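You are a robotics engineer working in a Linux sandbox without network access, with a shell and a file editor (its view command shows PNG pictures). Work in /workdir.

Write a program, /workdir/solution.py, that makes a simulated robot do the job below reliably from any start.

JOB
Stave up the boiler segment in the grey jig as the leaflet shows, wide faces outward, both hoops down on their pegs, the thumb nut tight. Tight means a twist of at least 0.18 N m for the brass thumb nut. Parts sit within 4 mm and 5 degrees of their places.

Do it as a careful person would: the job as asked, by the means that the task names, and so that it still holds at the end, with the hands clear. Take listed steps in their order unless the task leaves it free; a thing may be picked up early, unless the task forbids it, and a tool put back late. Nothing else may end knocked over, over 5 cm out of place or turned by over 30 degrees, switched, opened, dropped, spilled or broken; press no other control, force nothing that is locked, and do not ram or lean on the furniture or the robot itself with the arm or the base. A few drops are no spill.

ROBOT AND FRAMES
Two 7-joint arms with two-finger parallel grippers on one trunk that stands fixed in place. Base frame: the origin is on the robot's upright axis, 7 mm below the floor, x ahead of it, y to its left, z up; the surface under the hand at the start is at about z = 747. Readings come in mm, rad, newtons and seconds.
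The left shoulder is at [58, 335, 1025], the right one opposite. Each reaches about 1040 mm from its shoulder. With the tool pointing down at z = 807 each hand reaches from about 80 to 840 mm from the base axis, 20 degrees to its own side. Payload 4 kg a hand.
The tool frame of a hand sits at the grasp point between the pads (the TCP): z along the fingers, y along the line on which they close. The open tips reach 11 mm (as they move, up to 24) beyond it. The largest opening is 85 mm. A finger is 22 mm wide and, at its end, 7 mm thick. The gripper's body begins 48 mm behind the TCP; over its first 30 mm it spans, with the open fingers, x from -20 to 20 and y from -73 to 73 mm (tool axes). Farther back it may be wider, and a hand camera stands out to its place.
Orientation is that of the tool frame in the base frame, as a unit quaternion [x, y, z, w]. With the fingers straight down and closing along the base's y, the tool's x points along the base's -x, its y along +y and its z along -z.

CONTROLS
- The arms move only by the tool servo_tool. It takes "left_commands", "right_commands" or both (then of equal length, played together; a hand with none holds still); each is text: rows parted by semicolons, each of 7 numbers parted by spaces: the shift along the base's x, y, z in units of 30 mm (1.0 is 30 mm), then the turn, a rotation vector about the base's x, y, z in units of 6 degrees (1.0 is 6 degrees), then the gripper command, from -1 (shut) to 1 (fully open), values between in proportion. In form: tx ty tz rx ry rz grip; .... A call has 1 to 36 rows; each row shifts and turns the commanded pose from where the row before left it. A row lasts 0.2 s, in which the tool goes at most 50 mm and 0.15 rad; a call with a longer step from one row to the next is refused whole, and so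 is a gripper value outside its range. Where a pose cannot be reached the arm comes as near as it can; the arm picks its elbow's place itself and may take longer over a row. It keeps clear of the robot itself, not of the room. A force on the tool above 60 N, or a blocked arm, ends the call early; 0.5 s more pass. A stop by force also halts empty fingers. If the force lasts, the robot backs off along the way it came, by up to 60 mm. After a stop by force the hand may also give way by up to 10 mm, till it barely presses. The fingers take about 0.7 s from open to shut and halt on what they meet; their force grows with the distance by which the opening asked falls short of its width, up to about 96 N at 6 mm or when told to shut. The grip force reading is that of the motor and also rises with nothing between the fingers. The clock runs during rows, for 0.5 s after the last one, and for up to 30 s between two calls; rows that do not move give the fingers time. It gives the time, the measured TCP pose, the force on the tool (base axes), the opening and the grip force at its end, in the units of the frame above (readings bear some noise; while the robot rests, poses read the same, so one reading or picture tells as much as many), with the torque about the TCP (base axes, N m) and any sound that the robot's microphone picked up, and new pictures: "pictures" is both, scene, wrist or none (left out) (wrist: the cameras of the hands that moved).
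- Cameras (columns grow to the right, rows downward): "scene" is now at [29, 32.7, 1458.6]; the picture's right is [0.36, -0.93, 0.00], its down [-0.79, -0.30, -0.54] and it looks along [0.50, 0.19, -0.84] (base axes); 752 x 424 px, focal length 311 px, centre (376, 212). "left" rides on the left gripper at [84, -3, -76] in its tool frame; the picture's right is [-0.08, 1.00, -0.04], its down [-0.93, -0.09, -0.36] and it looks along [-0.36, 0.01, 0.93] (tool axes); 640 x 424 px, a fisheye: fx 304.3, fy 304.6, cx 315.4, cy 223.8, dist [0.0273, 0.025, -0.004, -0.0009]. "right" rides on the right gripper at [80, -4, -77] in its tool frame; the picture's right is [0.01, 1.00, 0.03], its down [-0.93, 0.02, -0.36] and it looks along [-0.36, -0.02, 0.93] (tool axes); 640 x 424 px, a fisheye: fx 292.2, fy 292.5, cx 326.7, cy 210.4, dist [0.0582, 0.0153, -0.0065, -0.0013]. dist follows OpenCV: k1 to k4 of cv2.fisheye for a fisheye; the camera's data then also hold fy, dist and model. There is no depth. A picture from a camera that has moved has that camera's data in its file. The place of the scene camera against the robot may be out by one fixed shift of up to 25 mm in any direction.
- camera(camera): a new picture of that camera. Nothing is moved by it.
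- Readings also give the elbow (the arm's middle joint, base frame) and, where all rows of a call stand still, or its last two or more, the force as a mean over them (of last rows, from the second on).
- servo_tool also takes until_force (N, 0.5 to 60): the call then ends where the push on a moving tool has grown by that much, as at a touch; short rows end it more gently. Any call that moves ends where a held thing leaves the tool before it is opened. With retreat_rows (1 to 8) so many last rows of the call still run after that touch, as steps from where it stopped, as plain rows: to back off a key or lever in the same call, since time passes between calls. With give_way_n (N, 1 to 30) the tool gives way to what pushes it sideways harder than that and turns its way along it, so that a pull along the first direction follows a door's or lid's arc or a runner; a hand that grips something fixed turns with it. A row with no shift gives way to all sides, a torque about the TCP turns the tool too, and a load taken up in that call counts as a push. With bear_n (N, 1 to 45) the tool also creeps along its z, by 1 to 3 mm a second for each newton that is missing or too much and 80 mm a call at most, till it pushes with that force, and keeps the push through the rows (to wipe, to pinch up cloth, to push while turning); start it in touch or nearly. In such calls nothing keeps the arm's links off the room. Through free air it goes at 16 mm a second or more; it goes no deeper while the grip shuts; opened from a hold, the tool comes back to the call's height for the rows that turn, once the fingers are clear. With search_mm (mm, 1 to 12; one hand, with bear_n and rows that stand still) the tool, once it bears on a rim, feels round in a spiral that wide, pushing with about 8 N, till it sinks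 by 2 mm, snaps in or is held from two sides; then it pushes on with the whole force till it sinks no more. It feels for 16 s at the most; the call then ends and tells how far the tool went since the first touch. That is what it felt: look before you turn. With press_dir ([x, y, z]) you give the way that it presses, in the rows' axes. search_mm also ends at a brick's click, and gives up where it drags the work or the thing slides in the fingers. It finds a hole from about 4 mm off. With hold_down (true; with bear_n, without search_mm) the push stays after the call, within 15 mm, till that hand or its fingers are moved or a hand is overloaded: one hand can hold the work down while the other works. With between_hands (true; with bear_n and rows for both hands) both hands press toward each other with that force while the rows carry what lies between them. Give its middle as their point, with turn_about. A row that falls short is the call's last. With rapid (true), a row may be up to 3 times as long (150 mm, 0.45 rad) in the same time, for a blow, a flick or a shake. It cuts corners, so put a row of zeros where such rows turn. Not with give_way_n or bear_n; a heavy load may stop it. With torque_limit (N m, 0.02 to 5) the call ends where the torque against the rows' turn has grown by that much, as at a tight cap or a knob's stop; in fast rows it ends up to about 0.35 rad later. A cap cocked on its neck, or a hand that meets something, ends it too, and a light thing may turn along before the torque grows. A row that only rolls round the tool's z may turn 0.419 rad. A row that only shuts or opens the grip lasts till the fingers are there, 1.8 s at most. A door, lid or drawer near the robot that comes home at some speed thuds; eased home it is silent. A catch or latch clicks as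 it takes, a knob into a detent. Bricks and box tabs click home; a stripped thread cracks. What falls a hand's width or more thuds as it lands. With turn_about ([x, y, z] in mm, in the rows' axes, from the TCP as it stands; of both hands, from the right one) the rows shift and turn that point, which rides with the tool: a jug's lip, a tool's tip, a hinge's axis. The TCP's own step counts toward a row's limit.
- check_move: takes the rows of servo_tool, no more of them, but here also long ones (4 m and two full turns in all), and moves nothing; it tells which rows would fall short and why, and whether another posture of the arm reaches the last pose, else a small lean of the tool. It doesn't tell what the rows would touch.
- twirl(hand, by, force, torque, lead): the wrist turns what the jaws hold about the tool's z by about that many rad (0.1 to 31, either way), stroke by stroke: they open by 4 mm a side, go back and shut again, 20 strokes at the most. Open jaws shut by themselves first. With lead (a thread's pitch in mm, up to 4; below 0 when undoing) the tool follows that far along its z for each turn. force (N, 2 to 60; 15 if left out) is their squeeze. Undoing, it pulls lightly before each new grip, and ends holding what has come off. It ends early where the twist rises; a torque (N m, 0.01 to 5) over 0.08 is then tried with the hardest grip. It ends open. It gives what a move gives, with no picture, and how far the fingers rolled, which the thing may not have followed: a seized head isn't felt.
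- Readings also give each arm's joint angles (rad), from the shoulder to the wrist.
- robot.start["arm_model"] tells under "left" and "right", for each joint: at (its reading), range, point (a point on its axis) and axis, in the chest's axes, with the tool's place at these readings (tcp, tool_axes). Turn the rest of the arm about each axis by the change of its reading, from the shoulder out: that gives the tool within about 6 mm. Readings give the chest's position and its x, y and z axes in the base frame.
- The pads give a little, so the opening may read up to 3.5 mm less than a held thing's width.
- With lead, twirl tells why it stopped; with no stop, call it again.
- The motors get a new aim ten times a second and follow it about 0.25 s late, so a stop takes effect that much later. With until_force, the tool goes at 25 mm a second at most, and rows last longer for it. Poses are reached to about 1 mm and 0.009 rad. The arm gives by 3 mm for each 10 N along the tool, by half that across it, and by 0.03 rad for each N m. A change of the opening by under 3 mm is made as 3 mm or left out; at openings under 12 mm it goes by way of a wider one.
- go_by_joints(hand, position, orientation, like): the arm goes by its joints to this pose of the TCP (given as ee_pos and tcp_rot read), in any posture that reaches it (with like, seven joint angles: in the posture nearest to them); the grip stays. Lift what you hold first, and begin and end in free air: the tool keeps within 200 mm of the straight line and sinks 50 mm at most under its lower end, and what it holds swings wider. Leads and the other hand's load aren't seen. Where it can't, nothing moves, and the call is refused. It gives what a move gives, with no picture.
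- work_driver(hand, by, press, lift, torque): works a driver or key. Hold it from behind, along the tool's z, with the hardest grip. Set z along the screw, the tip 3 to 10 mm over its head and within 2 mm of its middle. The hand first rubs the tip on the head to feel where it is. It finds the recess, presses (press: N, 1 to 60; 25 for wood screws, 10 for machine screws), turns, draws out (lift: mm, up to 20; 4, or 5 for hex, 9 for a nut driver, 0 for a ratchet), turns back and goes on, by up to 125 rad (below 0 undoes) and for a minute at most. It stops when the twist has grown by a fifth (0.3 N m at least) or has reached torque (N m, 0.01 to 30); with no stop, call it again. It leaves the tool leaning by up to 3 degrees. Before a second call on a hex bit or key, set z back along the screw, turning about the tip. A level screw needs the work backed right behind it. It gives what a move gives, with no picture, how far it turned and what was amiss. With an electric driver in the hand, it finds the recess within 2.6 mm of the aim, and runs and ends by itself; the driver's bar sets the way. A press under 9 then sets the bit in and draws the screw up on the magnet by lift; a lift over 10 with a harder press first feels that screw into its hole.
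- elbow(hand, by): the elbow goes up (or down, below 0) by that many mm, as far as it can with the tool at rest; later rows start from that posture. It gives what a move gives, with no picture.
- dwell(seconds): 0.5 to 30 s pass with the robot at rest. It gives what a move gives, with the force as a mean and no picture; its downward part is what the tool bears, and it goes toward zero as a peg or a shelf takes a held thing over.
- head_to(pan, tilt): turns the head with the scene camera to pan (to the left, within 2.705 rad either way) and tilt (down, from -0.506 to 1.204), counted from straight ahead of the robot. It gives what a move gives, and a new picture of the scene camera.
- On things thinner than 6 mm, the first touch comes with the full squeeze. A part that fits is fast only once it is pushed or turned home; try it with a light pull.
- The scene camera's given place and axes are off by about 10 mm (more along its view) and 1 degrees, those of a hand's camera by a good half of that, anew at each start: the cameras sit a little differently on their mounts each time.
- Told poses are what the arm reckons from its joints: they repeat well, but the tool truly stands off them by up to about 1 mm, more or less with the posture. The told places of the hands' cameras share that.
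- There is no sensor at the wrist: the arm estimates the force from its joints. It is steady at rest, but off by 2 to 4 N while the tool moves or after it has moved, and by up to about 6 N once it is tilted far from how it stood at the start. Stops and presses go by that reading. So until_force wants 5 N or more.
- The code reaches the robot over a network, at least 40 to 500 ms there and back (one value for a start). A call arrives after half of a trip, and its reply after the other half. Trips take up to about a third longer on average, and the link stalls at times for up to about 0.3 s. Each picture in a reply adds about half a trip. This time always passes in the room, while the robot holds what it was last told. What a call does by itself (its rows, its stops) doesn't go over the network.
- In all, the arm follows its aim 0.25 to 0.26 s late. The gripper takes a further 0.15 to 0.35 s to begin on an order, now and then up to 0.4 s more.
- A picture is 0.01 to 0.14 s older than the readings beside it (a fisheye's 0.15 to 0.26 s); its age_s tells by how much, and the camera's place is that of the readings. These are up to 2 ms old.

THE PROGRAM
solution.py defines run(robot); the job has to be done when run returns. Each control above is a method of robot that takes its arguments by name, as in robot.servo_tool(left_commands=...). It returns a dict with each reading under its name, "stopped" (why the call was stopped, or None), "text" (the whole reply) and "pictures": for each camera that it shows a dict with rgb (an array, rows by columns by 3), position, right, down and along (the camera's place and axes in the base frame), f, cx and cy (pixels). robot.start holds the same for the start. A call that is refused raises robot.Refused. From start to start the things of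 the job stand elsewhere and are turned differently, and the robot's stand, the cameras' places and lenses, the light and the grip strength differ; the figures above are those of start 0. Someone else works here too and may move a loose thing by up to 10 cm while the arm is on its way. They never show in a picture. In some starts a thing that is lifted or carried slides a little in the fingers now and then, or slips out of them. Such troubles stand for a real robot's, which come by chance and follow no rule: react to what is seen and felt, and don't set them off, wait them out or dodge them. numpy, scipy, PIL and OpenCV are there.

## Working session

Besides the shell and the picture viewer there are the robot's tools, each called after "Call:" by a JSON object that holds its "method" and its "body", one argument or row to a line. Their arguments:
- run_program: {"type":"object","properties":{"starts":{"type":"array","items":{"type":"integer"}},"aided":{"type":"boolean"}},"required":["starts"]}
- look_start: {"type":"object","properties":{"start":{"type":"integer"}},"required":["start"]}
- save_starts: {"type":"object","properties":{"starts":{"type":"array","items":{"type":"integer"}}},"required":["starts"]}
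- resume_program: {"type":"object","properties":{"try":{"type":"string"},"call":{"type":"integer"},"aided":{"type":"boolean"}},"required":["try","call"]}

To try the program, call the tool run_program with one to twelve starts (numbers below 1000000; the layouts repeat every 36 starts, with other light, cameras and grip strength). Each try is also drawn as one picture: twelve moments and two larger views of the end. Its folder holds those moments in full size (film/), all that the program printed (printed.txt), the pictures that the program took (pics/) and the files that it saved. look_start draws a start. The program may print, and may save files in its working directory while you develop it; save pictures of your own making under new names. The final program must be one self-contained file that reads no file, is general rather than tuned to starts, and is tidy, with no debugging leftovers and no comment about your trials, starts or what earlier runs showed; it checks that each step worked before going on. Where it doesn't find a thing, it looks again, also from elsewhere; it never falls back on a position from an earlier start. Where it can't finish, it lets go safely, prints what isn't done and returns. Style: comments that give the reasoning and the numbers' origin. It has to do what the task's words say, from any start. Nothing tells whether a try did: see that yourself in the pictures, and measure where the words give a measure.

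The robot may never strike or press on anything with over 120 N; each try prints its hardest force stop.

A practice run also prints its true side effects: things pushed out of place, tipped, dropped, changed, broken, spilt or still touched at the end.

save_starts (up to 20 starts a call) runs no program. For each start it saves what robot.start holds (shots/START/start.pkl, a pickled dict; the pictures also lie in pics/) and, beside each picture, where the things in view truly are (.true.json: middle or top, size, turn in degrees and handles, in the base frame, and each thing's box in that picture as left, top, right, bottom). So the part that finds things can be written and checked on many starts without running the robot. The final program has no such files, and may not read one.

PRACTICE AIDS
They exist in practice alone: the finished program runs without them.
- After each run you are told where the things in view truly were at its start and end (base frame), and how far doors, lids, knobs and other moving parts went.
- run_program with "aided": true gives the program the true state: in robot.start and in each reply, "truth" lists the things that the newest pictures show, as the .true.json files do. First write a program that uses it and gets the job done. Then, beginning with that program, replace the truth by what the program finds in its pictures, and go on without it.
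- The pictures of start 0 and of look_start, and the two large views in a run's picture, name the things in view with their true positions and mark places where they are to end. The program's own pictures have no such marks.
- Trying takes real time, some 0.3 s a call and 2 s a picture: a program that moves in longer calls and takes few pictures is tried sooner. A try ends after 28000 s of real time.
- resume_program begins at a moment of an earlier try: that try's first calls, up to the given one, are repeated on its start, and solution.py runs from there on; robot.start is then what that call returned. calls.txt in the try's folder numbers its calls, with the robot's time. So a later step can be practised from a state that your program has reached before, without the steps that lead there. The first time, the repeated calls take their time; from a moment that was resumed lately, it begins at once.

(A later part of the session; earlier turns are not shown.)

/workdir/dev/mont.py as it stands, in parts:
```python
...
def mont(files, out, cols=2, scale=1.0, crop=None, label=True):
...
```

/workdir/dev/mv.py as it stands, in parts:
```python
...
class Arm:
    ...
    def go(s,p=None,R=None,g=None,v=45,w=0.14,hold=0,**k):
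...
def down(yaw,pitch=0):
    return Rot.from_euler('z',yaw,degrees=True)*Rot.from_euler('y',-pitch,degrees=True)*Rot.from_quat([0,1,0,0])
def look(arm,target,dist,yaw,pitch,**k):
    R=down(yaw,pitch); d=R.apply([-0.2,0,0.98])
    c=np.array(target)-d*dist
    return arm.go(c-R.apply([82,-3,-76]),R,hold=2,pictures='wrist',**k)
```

View /tmp/a.png

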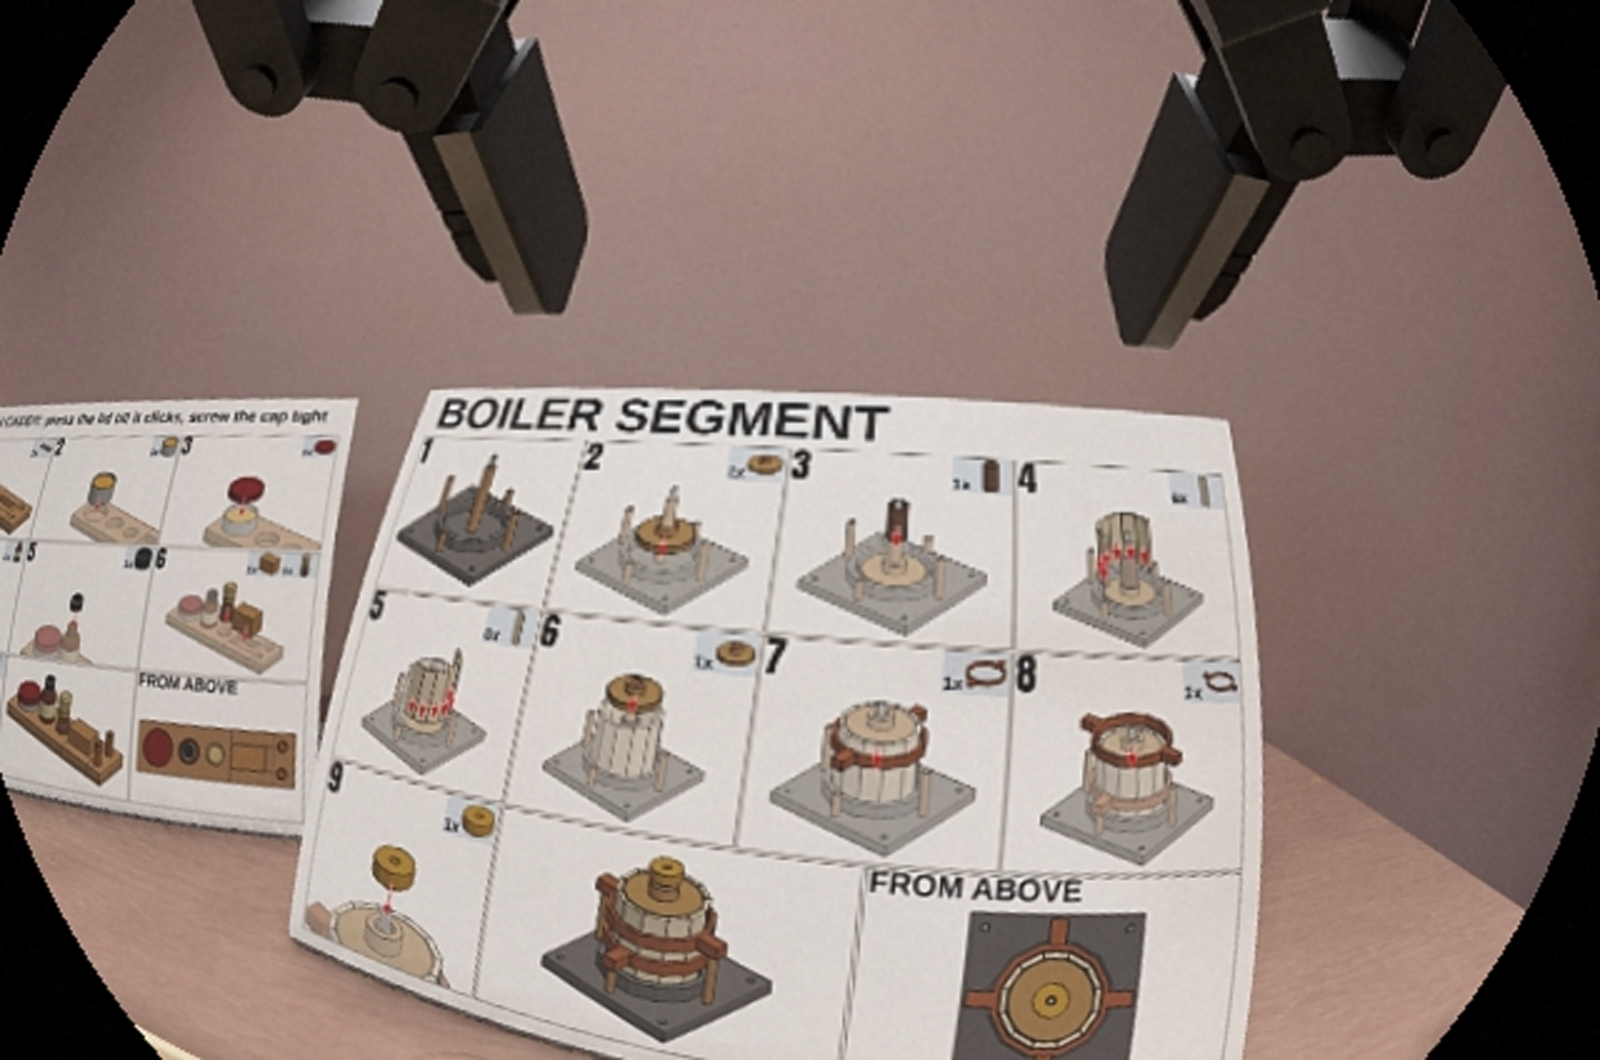

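View /tmp/b.png

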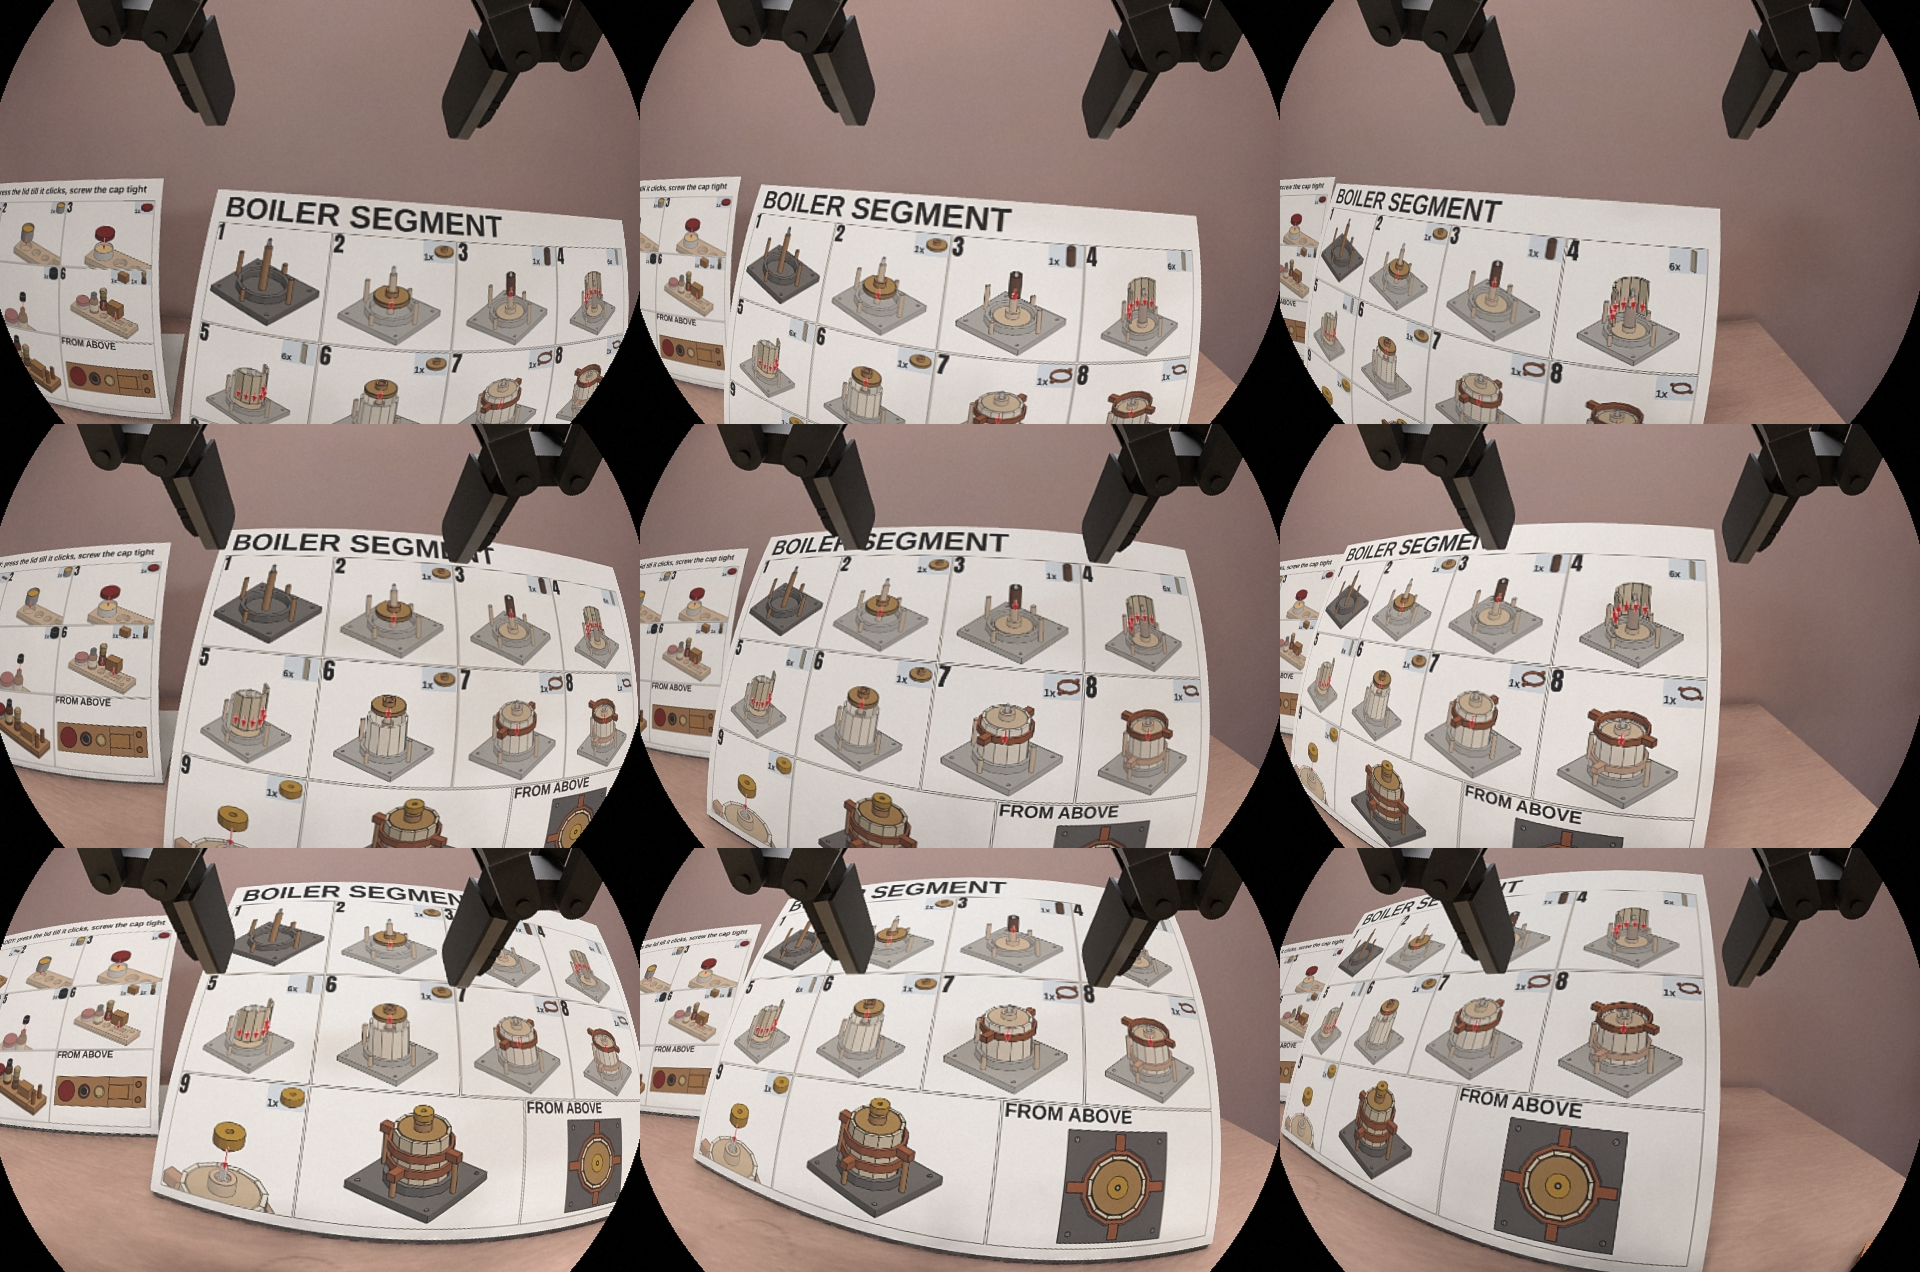

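View /tmp/c.png

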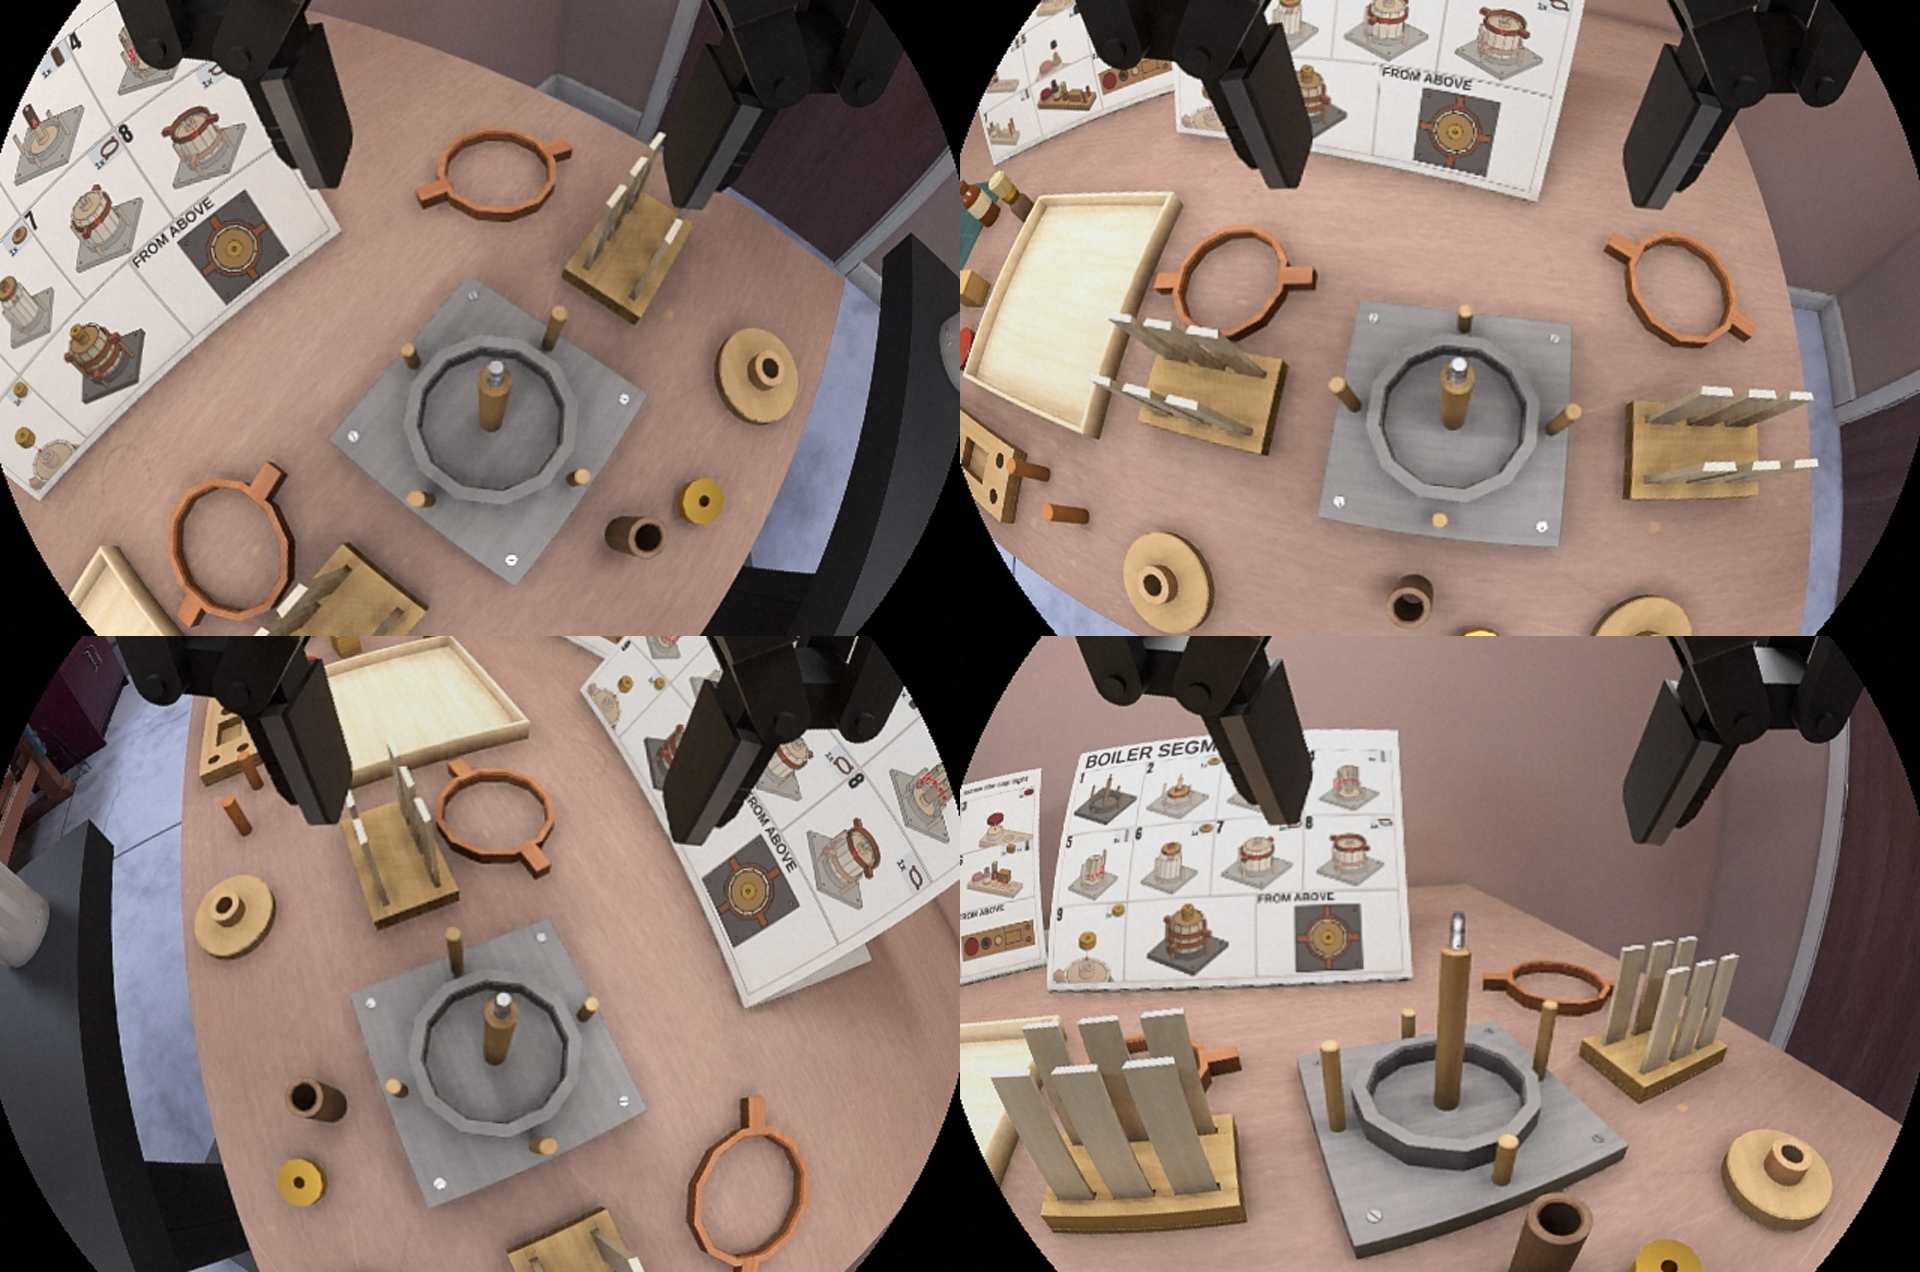

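```bash
cd /workdir; cat dev/mv.py > solution.py; cat >> solution.py <<'E'
def run(robot):
    L=Arm(robot,'left'); Rr=Arm(robot,'right')
    Rr.go([400,-330,1100])
    for t in ([800,-45,945],[805,205,875]):
        r=look(L,t,135,-7,50)
    L.go([450,100,1050],down(0))
    J=np.array([505,-8,775.])
    for yaw,pitch,d in [(-45,0,200),(0,0,200),(45,0,200),(90,0,200),(135,0,200),(180,0,200),(180,-15,300),(90,25,210),(90,-20,260),(0,-20,260),(0,25,210),(-40,35,210),(0,0,330)]:
        r=look(L,J,d,yaw,pitch)
    L.go([450,100,1000],down(0))
    for t,d,yaw,pitch in [([508,171,832],125,-4,0),([508,171,832],125,86,0),([508,171,800],180,86,30),([603,179,750],215,86,0),([603,179,750],215,0,0),([603,179,750],215,0,30)]:
        look(L,t,d,yaw,pitch)
    L.go([400,188,930],down(0))
    for t,d,yaw,pitch in [([362,188,755],135,0,0),([362,188,755],135,90,0),([362,188,755],170,70,55)]:
        look(L,t,d,yaw,pitch)
    L.go([380,100,930],down(60))
    for t,d,yaw,pitch in [([370,-15,770],150,60,0),([370,-15,770],150,130,0),([370,-15,770],190,80,50)]:
        look(L,t,d,yaw,pitch)
    L.go([500,0,950],down(0),hold=2)
    for i in range(6): L.go(L.p+[0.25,0,0])
    for i in range(6): L.go(L.p+[-0.25,0,0])
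    for i in range(6): L.go(L.p+[0,0.25,0])
    for i in range(6): L.go(L.p+[0,-0.25,0])
    for i in range(4): L.go(L.p+[0,0,-5])
    for i in range(4): L.go(L.p+[0,0,5])
    for g in (60,40,25,15,12,0): L.go(g=g,hold=2,pictures='wrist')
E
```

```text
(no output)
```

Call:
{"method": "run_program", "body": {
  "starts": [3],
  "aided": true
}}

```text
start 3: the program ran to its end; ended at 120 s after 71 calls; force stops 0; side effects: none; picture: runs/004_start3/film.png
truly, at the start (base frame, mm): bossed former middle [362.0, 188.0, 754.0], turned -53.0 degrees; bossed former middle [347.0, -143.0, 754.0], turned 135.0 degrees; long spacer sleeve middle [391.0, 11.0, 767.0], turned -138.0 degrees; bevelled stave middle [490.0, 207.0, 789.0], turned -94.0 degrees; bevelled stave middle [488.0, 173.0, 789.0], turned -94.0 degrees; bevelled stave middle [485.0, 139.0, 789.0], turned -94.0 degrees; bevelled stave middle [531.0, 204.0, 789.0], turned -94.0 degrees; bevelled stave middle [529.0, 170.0, 789.0], turned -94.0 degrees; bevelled stave middle [527.0, 136.0, 789.0], turned -94.0 degrees; bevelled stave middle [467.0, -148.0, 789.0], turned -94.0 degrees; bevelled stave middle [465.0, -182.0, 789.0], turned -94.0 degrees; bevelled stave middle [462.0, -216.0, 789.0], turned -94.0 degrees; bevelled stave middle [508.0, -151.0, 789.0], turned -94.0 degrees; bevelled stave middle [506.0, -185.0, 789.0], turned -94.0 degrees; bevelled stave middle [504.0, -219.0, 789.0], turned -94.0 degrees; clamping hoop middle [603.0, 179.0, 748.0], turned -86.0 degrees
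truly, at the end (base frame, mm): bossed former middle [362.0, 188.0, 754.0], turned -53.0 degrees; bossed former middle [347.0, -143.0, 754.0], turned 135.0 degrees; long spacer sleeve middle [391.0, 11.0, 767.0], turned -138.0 degrees; bevelled stave middle [490.0, 207.0, 789.0], turned -94.0 degrees; bevelled stave middle [488.0, 173.0, 789.0], turned -94.0 degrees; bevelled stave middle [485.0, 139.0, 789.0], turned -94.0 degrees; bevelled stave middle [531.0, 204.0, 789.0], turned -94.0 degrees; bevelled stave middle [529.0, 170.0, 789.0], turned -94.0 degrees; bevelled stave middle [527.0, 136.0, 789.0], turned -94.0 degrees; bevelled stave middle [467.0, -148.0, 789.0], turned -94.0 degrees; bevelled stave middle [465.0, -182.0, 789.0], turned -94.0 degrees; bevelled stave middle [462.0, -216.0, 789.0], turned -94.0 degrees; bevelled stave middle [508.0, -151.0, 789.0], turned -94.0 degrees; bevelled stave middle [506.0, -185.0, 789.0], turned -94.0 degrees; bevelled stave middle [504.0, -219.0, 789.0], turned -94.0 degrees; clamping hoop middle [603.0, 179.0, 748.0], turned -86.0 degrees
.8] M [0.14, 0.01, 0.03] w 85.1 0.0 j7 2.161 None
left t 102.0 cmd [5.0e+02 2.0e-01 9.5e+02] pos [493.4, 5.3, 950.2] rot err [-2.64 -0.23  6.42] F [0.5, -0.9, -1.5] M [0.12, -0.01, 0.03] w 85.1 0.1 j7 2.161 None
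left t 102.8 cmd [500.   0. 950.] pos [493.4, 5.3, 950.1] rot err [-2.64 -0.23  6.42] F [0.4, -1.0, -1.5] M [0.12, -0.02, 0.03] w 85.1 0.0 j7 2.161 None
left t 103.7 cmd [500.   0. 945.] pos [493.7, 5.0, 945.3] rot err [-2.64 -0.23  6.42] F [2.4, -1.7, 0.0] M [0.16, 0.29, 0.18] w 85.1 0.0 j7 2.159 None
left t 104.5 cmd [500.   0. 940.] pos [492.4, 5.1, 939.9] rot err [-2.64 -0.23  6.42] F [1.7, 0.2, -0.8] M [-0.07, 0.16, 0.13] w 85.1 0.0 j7 2.154 None
left t 105.3 cmd [500.   0. 935.] pos [492.9, 5.2, 935.5] rot err [-2.64 -0.23  6.42] F [0.2, -0.4, 0.0] M [0.14, 0.0, 0.16] w 85.1 0.0 j7 2.152 None
left t 106.2 cmd [500.   0. 930.] pos [493.0, 4.9, 930.3] rot err [-2.64 -0.23  6.42] F [0.3, -2.4, -1.8] M [0.36, 0.02, 0.22] w 85.1 0.0 j7 2.15 None
left t 107.0 cmd [500.   0. 935.] pos [492.7, 4.9, 935.2] rot err [-2.64 -0.23  6.42] F [0.7, -1.3, -1.8] M [0.17, 0.05, -0.04] w 85.1 0.1 j7 2.152 None
left t 107.9 cmd [500.   0. 940.] pos [492.5, 5.2, 940.0] rot err [-2.64 -0.23  6.42] F [0.8, -0.1, -2.5] M [-0.05, 0.1, -0.07] w 85.1 0.0 j7 2.154 None
left t 108.8 cmd [500.   0. 945.] pos [492.9, 4.9, 945.0] rot err [-2.64 -0.23  6.42] F [-1.5, -1.5, -0.4] M [0.21, -0.29, -0.03] w 85.1 0.1 j7 2.155 None
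left t 109.6 cmd [500.   0. 950.] pos [492.7, 5.2, 950.1] rot err [-2.64 -0.23  6.42] F [0.8, -2.4, -2.9] M [0.28, 0.03, -0.11] w 85.1 0.0 j7 2.159 None
left t 111.3 cmd [500.   0. 950.] pos [492.8, 5.1, 950.2] rot err [-2.64 -0.23  6.42] F [0.7, -2.7, -3.0] M [0.33, 0.03, -0.11] w 60.4 0.0 j7 2.159 None
left t 113.0 cmd [500.   0. 950.] pos [492.8, 5.1, 950.2] rot err [-2.64 -0.23  6.42] F [0.7, -2.6, -2.9] M [0.31, 0.03, -0.11] w 40.3 0.0 j7 2.159 None
left t 114.7 cmd [500.   0. 950.] pos [492.8, 5.1, 950.2] rot err [-2.64 -0.23  6.42] F [0.7, -2.7, -2.8] M [0.32, 0.03, -0.11] w 25.1 0.1 j7 2.159 None
left t 116.4 cmd [500.   0. 950.] pos [492.8, 5.1, 950.2] rot err [-2.64 -0.23  6.42] F [0.7, -2.5, -3.0] M [0.3, 0.02, -0.11] w 15.2 0.1 j7 2.159 None
left t 117.8 cmd [500.   0. 950.] pos [492.8, 5.1, 950.2] rot err [-2.64 -0.23  6.42] F [0.8, -2.6, -2.9] M [0.31, 0.04, -0.12] w 12.5 0.1 j7 2.159 None
left t 119.5 cmd [500.   0. 950.] pos [492.8, 5.1, 950.2] rot err [-2.64 -0.23  6.42] F [0.7, -2.7, -3.2] M [0.33, 0.03, -0.11] w 0.0 32.4 j7 2.159 None
```

```bash
cd /workdir; d=$(ls -d runs/* | tail -1); echo $d; ls $d/pics/*.png | tr '\n' ' '; tail -40 $d/printed.txt | cut -c1-150
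```

```text
runs/004_start3
runs/004_start3/pics/000_left.png runs/004_start3/pics/000_right.png runs/004_start3/pics/000_scene.png runs/004_start3/pics/002_left.png runs/004_start3/pics/003_left.png runs/004_start3/pics/006_left.png runs/004_start3/pics/008_left.png runs/004_start3/pics/009_left.png runs/004_start3/pics/010_left.png runs/004_start3/pics/012_left.png runs/004_start3/pics/013_left.png runs/004_start3/pics/014_left.png runs/004_start3/pics/016_left.png runs/004_start3/pics/017_left.png runs/004_start3/pics/019_left.png runs/004_start3/pics/020_left.png runs/004_start3/pics/022_left.png runs/004_start3/pics/023_left.png runs/004_start3/pics/026_left.png runs/004_start3/pics/027_left.png runs/004_start3/pics/029_left.png runs/004_start3/pics/030_left.png runs/004_start3/pics/031_left.png runs/004_start3/pics/033_left.png runs/004_start3/pics/035_left.png runs/004_start3/pics/037_left.png runs/004_start3/pics/038_left.png runs/004_start3/pics/041_left.png runs/004_start3/pics/042_left.png runs/004_start3/pics/044_left.png runs/004_start3/pics/084_left.png runs/004_start3/pics/085_left.png runs/004_start3/pics/086_left.png runs/004_start3/pics/087_left.png runs/004_start3/pics/089_left.png runs/004_start3/pics/090_left.png left t 78.8 cmd [357.3 -69.8 874.5] pos [350.3, -64.2, 874.3] rot err [-1.11 -6.02  2.14] F [0.6, -0.1, -2.1] M [0.22, -0.03, 0.17] w 85.1 0.0 j7 0.44
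left t 82.3 cmd [500.   0. 950.] pos [493.3, 5.3, 950.1] rot err [-2.64 -0.23  6.42] F [-0.1, -0.4, 0.3] M [0.03, -0.11, 0.06] w 85.1 0.0 j7 2.162 Non
left t 83.1 cmd [500.2   0.  950. ] pos [493.3, 5.3, 950.4] rot err [-2.64 -0.23  6.42] F [0.0, -0.3, 0.1] M [0.03, -0.09, 0.05] w 85.1 0.0 j7 2.161 N
left t 84.0 cmd [500.5   0.  950. ] pos [493.3, 5.3, 950.3] rot err [-2.64 -0.23  6.42] F [-0.1, -0.4, 0.2] M [0.03, -0.1, 0.05] w 85.1 0.0 j7 2.161 N
left t 84.8 cmd [500.8   0.  950. ] pos [493.3, 5.3, 950.3] rot err [-2.64 -0.23  6.42] F [-0.1, -0.4, 0.3] M [0.04, -0.11, 0.06] w 85.1 0.2 j7 2.161 
left t 85.7 cmd [501.   0. 950.] pos [493.3, 5.3, 950.3] rot err [-2.64 -0.23  6.42] F [-0.1, -0.3, 0.1] M [0.02, -0.1, 0.06] w 85.1 0.1 j7 2.161 None
left t 86.5 cmd [501.2   0.  950. ] pos [493.3, 5.3, 950.3] rot err [-2.64 -0.23  6.42] F [-0.1, -0.3, 0.1] M [0.01, -0.11, 0.05] w 85.1 0.0 j7 2.161 
left t 87.4 cmd [501.5   0.  950. ] pos [494.4, 5.5, 950.1] rot err [-2.64 -0.23  6.42] F [-0.4, 0.1, -0.1] M [-0.07, -0.11, 0.03] w 85.1 0.0 j7 2.162
left t 88.2 cmd [501.2   0.  950. ] pos [494.4, 5.5, 950.1] rot err [-2.64 -0.23  6.42] F [-0.4, 0.3, 0.1] M [-0.09, -0.12, 0.03] w 85.1 0.2 j7 2.162 
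left t 89.1 cmd [501.   0. 950.] pos [494.3, 5.5, 950.2] rot err [-2.64 -0.23  6.42] F [-0.4, 0.3, 0.1] M [-0.09, -0.12, 0.03] w 85.1 0.0 j7 2.162 Non
left t 90.0 cmd [500.8   0.  950. ] pos [493.5, 5.2, 950.3] rot err [-2.64 -0.23  6.42] F [-0.7, 0.1, 1.0] M [0.03, -0.13, 0.01] w 85.1 0.0 j7 2.161 N
left t 90.8 cmd [500.5   0.  950. ] pos [493.6, 5.2, 950.3] rot err [-2.64 -0.23  6.42] F [-0.7, 0.0, 1.1] M [0.04, -0.13, 0.01] w 85.1 0.0 j7 2.161 N
left t 91.7 cmd [500.2   0.  950. ] pos [493.5, 5.2, 950.2] rot err [-2.64 -0.23  6.42] F [-0.6, -0.1, 1.2] M [0.06, -0.12, 0.01] w 85.1 0.1 j7 2.161 
left t 92.5 cmd [500.   0. 950.] pos [493.5, 5.2, 950.3] rot err [-2.64 -0.23  6.42] F [-0.7, 0.2, 1.1] M [0.01, -0.13, 0.01] w 85.1 0.0 j7 2.161 None
left t 93.4 cmd [5.0e+02 2.0e-01 9.5e+02] pos [493.5, 5.2, 950.3] rot err [-2.64 -0.23  6.42] F [-0.6, 0.1, 1.1] M [0.03, -0.13, 0.01] w 85.1 0.1 j7 2
left t 94.2 cmd [5.0e+02 5.0e-01 9.5e+02] pos [493.5, 5.2, 950.3] rot err [-2.64 -0.23  6.42] F [-0.6, 0.0, 0.9] M [0.03, -0.11, 0.01] w 85.1 0.1 j7 2
left t 95.1 cmd [5.0e+02 8.0e-01 9.5e+02] pos [493.5, 5.2, 950.3] rot err [-2.64 -0.23  6.42] F [-0.5, 0.0, 1.0] M [0.05, -0.11, 0.01] w 85.1 0.1 j7 2
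left t 96.0 cmd [500.   1. 950.] pos [493.5, 5.2, 950.3] rot err [-2.64 -0.23  6.42] F [-0.6, 0.0, 1.2] M [0.03, -0.11, 0.01] w 85.1 0.0 j7 2.161 None
left t 96.8 cmd [500.    1.2 950. ] pos [493.2, 6.3, 950.1] rot err [-2.64 -0.23  6.42] F [0.0, -0.5, 0.3] M [0.12, -0.08, 0.04] w 85.1 0.0 j7 2.162 N
left t 97.7 cmd [500.    1.5 950. ] pos [493.1, 6.3, 950.1] rot err [-2.64 -0.23  6.42] F [0.0, -0.4, 0.3] M [0.1, -0.08, 0.04] w 85.1 0.0 j7 2.162 No
left t 98.5 cmd [500.    1.2 950. ] pos [493.1, 6.3, 950.0] rot err [-2.64 -0.23  6.42] F [-0.1, -0.4, 0.4] M [0.11, -0.09, 0.04] w 85.1 0.0 j7 2.162 
left t 99.4 cmd [500.   1. 950.] pos [493.1, 6.3, 950.0] rot err [-2.64 -0.23  6.42] F [-0.1, -0.6, 0.4] M [0.14, -0.09, 0.04] w 85.1 0.1 j7 2.162 Non
left t 100.2 cmd [5.0e+02 8.0e-01 9.5e+02] pos [493.4, 5.3, 950.1] rot err [-2.64 -0.23  6.42] F [0.5, -1.0, -1.7] M [0.13, -0.01, 0.03] w 85.1 0.0 j7
left t 101.1 cmd [5.0e+02 5.0e-01 9.5e+02] pos [493.4, 5.3, 950.1] rot err [-2.64 -0.23  6.42] F [0.7, -1.1, -1.8] M [0.14, 0.01, 0.03] w 85.1 0.0 j7 
left t 102.0 cmd [5.0e+02 2.0e-01 9.5e+02] pos [493.4, 5.3, 950.2] rot err [-2.64 -0.23  6.42] F [0.5, -0.9, -1.5] M [0.12, -0.01, 0.03] w 85.1 0.1 j7
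left t 102.8 cmd [500.   0. 950.] pos [493.4, 5.3, 950.1] rot err [-2.64 -0.23  6.42] F [0.4, -1.0, -1.5] M [0.12, -0.02, 0.03] w 85.1 0.0 j7 2.161 No
left t 103.7 cmd [500.   0. 945.] pos [493.7, 5.0, 945.3] rot err [-2.64 -0.23  6.42] F [2.4, -1.7, 0.0] M [0.16, 0.29, 0.18] w 85.1 0.0 j7 2.159 None
left t 104.5 cmd [500.   0. 940.] pos [492.4, 5.1, 939.9] rot err [-2.64 -0.23  6.42] F [1.7, 0.2, -0.8] M [-0.07, 0.16, 0.13] w 85.1 0.0 j7 2.154 Non
left t 105.3 cmd [500.   0. 935.] pos [492.9, 5.2, 935.5] rot err [-2.64 -0.23  6.42] F [0.2, -0.4, 0.0] M [0.14, 0.0, 0.16] w 85.1 0.0 j7 2.152 None
left t 106.2 cmd [500.   0. 930.] pos [493.0, 4.9, 930.3] rot err [-2.64 -0.23  6.42] F [0.3, -2.4, -1.8] M [0.36, 0.02, 0.22] w 85.1 0.0 j7 2.15 None
left t 107.0 cmd [500.   0. 935.] pos [492.7, 4.9, 935.2] rot err [-2.64 -0.23  6.42] F [0.7, -1.3, -1.8] M [0.17, 0.05, -0.04] w 85.1 0.1 j7 2.152 No
left t 107.9 cmd [500.   0. 940.] pos [492.5, 5.2, 940.0] rot err [-2.64 -0.23  6.42] F [0.8, -0.1, -2.5] M [-0.05, 0.1, -0.07] w 85.1 0.0 j7 2.154 No
left t 108.8 cmd [500.   0. 945.] pos [492.9, 4.9, 945.0] rot err [-2.64 -0.23  6.42] F [-1.5, -1.5, -0.4] M [0.21, -0.29, -0.03] w 85.1 0.1 j7 2.155 
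left t 109.6 cmd [500.   0. 950.] pos [492.7, 5.2, 950.1] rot err [-2.64 -0.23  6.42] F [0.8, -2.4, -2.9] M [0.28, 0.03, -0.11] w 85.1 0.0 j7 2.159 No
left t 111.3 cmd [500.   0. 950.] pos [492.8, 5.1, 950.2] rot err [-2.64 -0.23  6.42] F [0.7, -2.7, -3.0] M [0.33, 0.03, -0.11] w 60.4 0.0 j7 2.159 No
left t 113.0 cmd [500.   0. 950.] pos [492.8, 5.1, 950.2] rot err [-2.64 -0.23  6.42] F [0.7, -2.6, -2.9] M [0.31, 0.03, -0.11] w 40.3 0.0 j7 2.159 No
left t 114.7 cmd [500.   0. 950.] pos [492.8, 5.1, 950.2] rot err [-2.64 -0.23  6.42] F [0.7, -2.7, -2.8] M [0.32, 0.03, -0.11] w 25.1 0.1 j7 2.159 No
left t 116.4 cmd [500.   0. 950.] pos [492.8, 5.1, 950.2] rot err [-2.64 -0.23  6.42] F [0.7, -2.5, -3.0] M [0.3, 0.02, -0.11] w 15.2 0.1 j7 2.159 Non
left t 117.8 cmd [500.   0. 950.] pos [492.8, 5.1, 950.2] rot err [-2.64 -0.23  6.42] F [0.8, -2.6, -2.9] M [0.31, 0.04, -0.12] w 12.5 0.1 j7 2.159 No
left t 119.5 cmd [500.   0. 950.] pos [492.8, 5.1, 950.2] rot err [-2.64 -0.23  6.42] F [0.7, -2.7, -3.2] M [0.33, 0.03, -0.11] w 0.0 32.4 j7 2.159 No
```

```bash
cd /workdir; d=runs/004_start3; head -30 $d/printed.txt | sed 's/F \[.*j7/j7/' | cut -c1-250; python3 - <<'E'
import cv2,glob,sys
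sys.path.insert(0,'dev'); from mont import mont
fs=sorted(glob.glob('runs/004_start3/pics/0*_left.png'))[1:]
mont([cv2.imread(f)[::-1,::-1].copy() for f in fs[:2]+fs[15:19]+fs[20:22]+fs[23:25]+fs[26:27]+fs[30:31]],'/tmp/b.png',3,1)
E
```

```text
right t 1.4 cmd [ 400. -330. 1100.] pos [399.6, -329.4, 1100.3] rot err [ 0.11 -0.11  0.11] j7 2.885 None
left t 4.5 cmd [ 792.6  -41.1 1023.3] pos [791.8, -40.8, 1022.7] rot err [0.07 0.1  0.07] j7 1.96 None
left t 6.8 cmd [797.6 208.9 953.3] pos [797.5, 209.4, 953.5] rot err [-0.04  0.    0.03] j7 1.669 None
left t 9.6 cmd [ 450.  100. 1050.] pos [449.5, 100.9, 1049.8] rot err [ 0.11 -0.34 -0.11] j7 2.192 None
left t 11.8 cmd [536.8 -35.6 895. ] pos [536.6, -35.4, 894.1] rot err [ 0.13  0.32 -0.18] j7 2.81 None
left t 14.2 cmd [547.  -5. 895.] pos [547.4, -4.6, 894.5] rot err [-0.11 -0.11  0.  ] j7 2.11 None
left t 16.5 cmd [532.6  23.8 895. ] pos [532.5, 24.5, 894.3] rot err [ 0.04 -0.11 -0.08] j7 1.401 None
left t 18.8 cmd [502.  34. 895.] pos [501.7, 34.6, 894.2] rot err [-0.08 -0.08  0.16] j7 0.682 None
left t 21.1 cmd [473.2  19.6 895. ] pos [473.0, 20.1, 894.3] rot err [-0.   -0.   -0.03] j7 -0.059 None
left t 23.5 cmd [463. -11. 895.] pos [463.0, -10.7, 894.5] rot err [ 0.11  0.23 -0.23] j7 -0.78 None
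left t 25.2 cmd [427.3 -11.  979.9] pos [426.6, -11.3, 979.7] rot err [-0.1  -0.17 -0.13] j7 -1.023 None
left t 28.9 cmd [502.  -26.6 909.5] pos [501.1, -26.7, 908.9] rot err [-0.01  0.18 -0.04] j7 0.609 None
left t 31.3 cmd [502.   81.3 932.8] pos [501.4, 82.1, 932.8] rot err [ 0.05  0.07 -0.09] j7 1.049 None
left t 34.5 cmd [594.3  -5.  932.8] pos [586.2, 2.2, 932.4] rot err [-0.03  0.08  6.41] j7 2.433 None
left t 37.5 cmd [486.4  -5.  909.5] pos [478.5, 1.4, 909.1] rot err [-4.86  0.02  4.44] j7 1.497 None
left t 39.9 cmd [475.   21.1 904.3] pos [467.1, 27.6, 903.9] rot err [-4.19  3.53  3.87] j7 1.667 None
left t 43.0 cmd [ 521.    -5.  1022.4] pos [513.3, 1.2, 1021.9] rot err [-2.18 -0.23  6.08] j7 2.117 None
left t 44.4 cmd [ 450.  100. 1000.] pos [442.1, 106.5, 999.9] rot err [-2.41 -0.57  6.19] j7 2.189 None
left t 46.4 cmd [565.1 170.  878.5] pos [557.6, 176.3, 877.7] rot err [-2.41  0.08  6.18] j7 2.4 None
left t 49.9 cmd [509.  228.1 878.5] pos [500.6, 234.1, 878.2] rot err [-0.16 -2.35  6.03] j7 1.096 None
left t 51.9 cmd [504.3 160.9 909.9] pos [496.2, 166.8, 909.8] rot err [-0.16 -5.25  4.18] j7 0.609 None
left t 53.8 cmd [602.7 218.1 884.7] pos [594.8, 224.1, 884.7] rot err [-0.07 -2.11  6.11] j7 1.136 None
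left t 57.1 cmd [642.  182.  884.7] pos [634.5, 188.2, 884.1] rot err [-2.64  0.    6.08] j7 2.468 None
left t 59.4 cmd [569.4 182.  886.2] pos [561.5, 187.7, 886.6] rot err [-5.05 -0.44  4.23] j7 1.557 None
left t 61.1 cmd [400. 188. 930.] pos [391.9, 193.0, 930.5] rot err [-2.52 -0.46  5.96] j7 2.274 None
left t 62.8 cmd [417.  191.  811.3] pos [409.1, 196.7, 811.1] rot err [-2.41 -0.11  6.08] j7 2.065 None
left t 66.3 cmd [359.  243.  811.3] pos [352.1, 248.7, 811.5] rot err [ 0.08 -2.19  6.  ] j7 0.885 None
left t 69.1 cmd [343.2 145.2 846.3] pos [335.7, 150.3, 846.0] rot err [-1.88 -6.29  1.69] j7 0.215 None
left t 71.2 cmd [380. 100. 930.] pos [372.6, 105.7, 930.7] rot err [-1.1  -2.22  5.82] j7 1.22 None
left t 72.9 cmd [393.4  31.5 841. ] pos [385.8, 36.6, 841.5] rot err [-0.9  -2.11  5.92] j7 1.016 None
```

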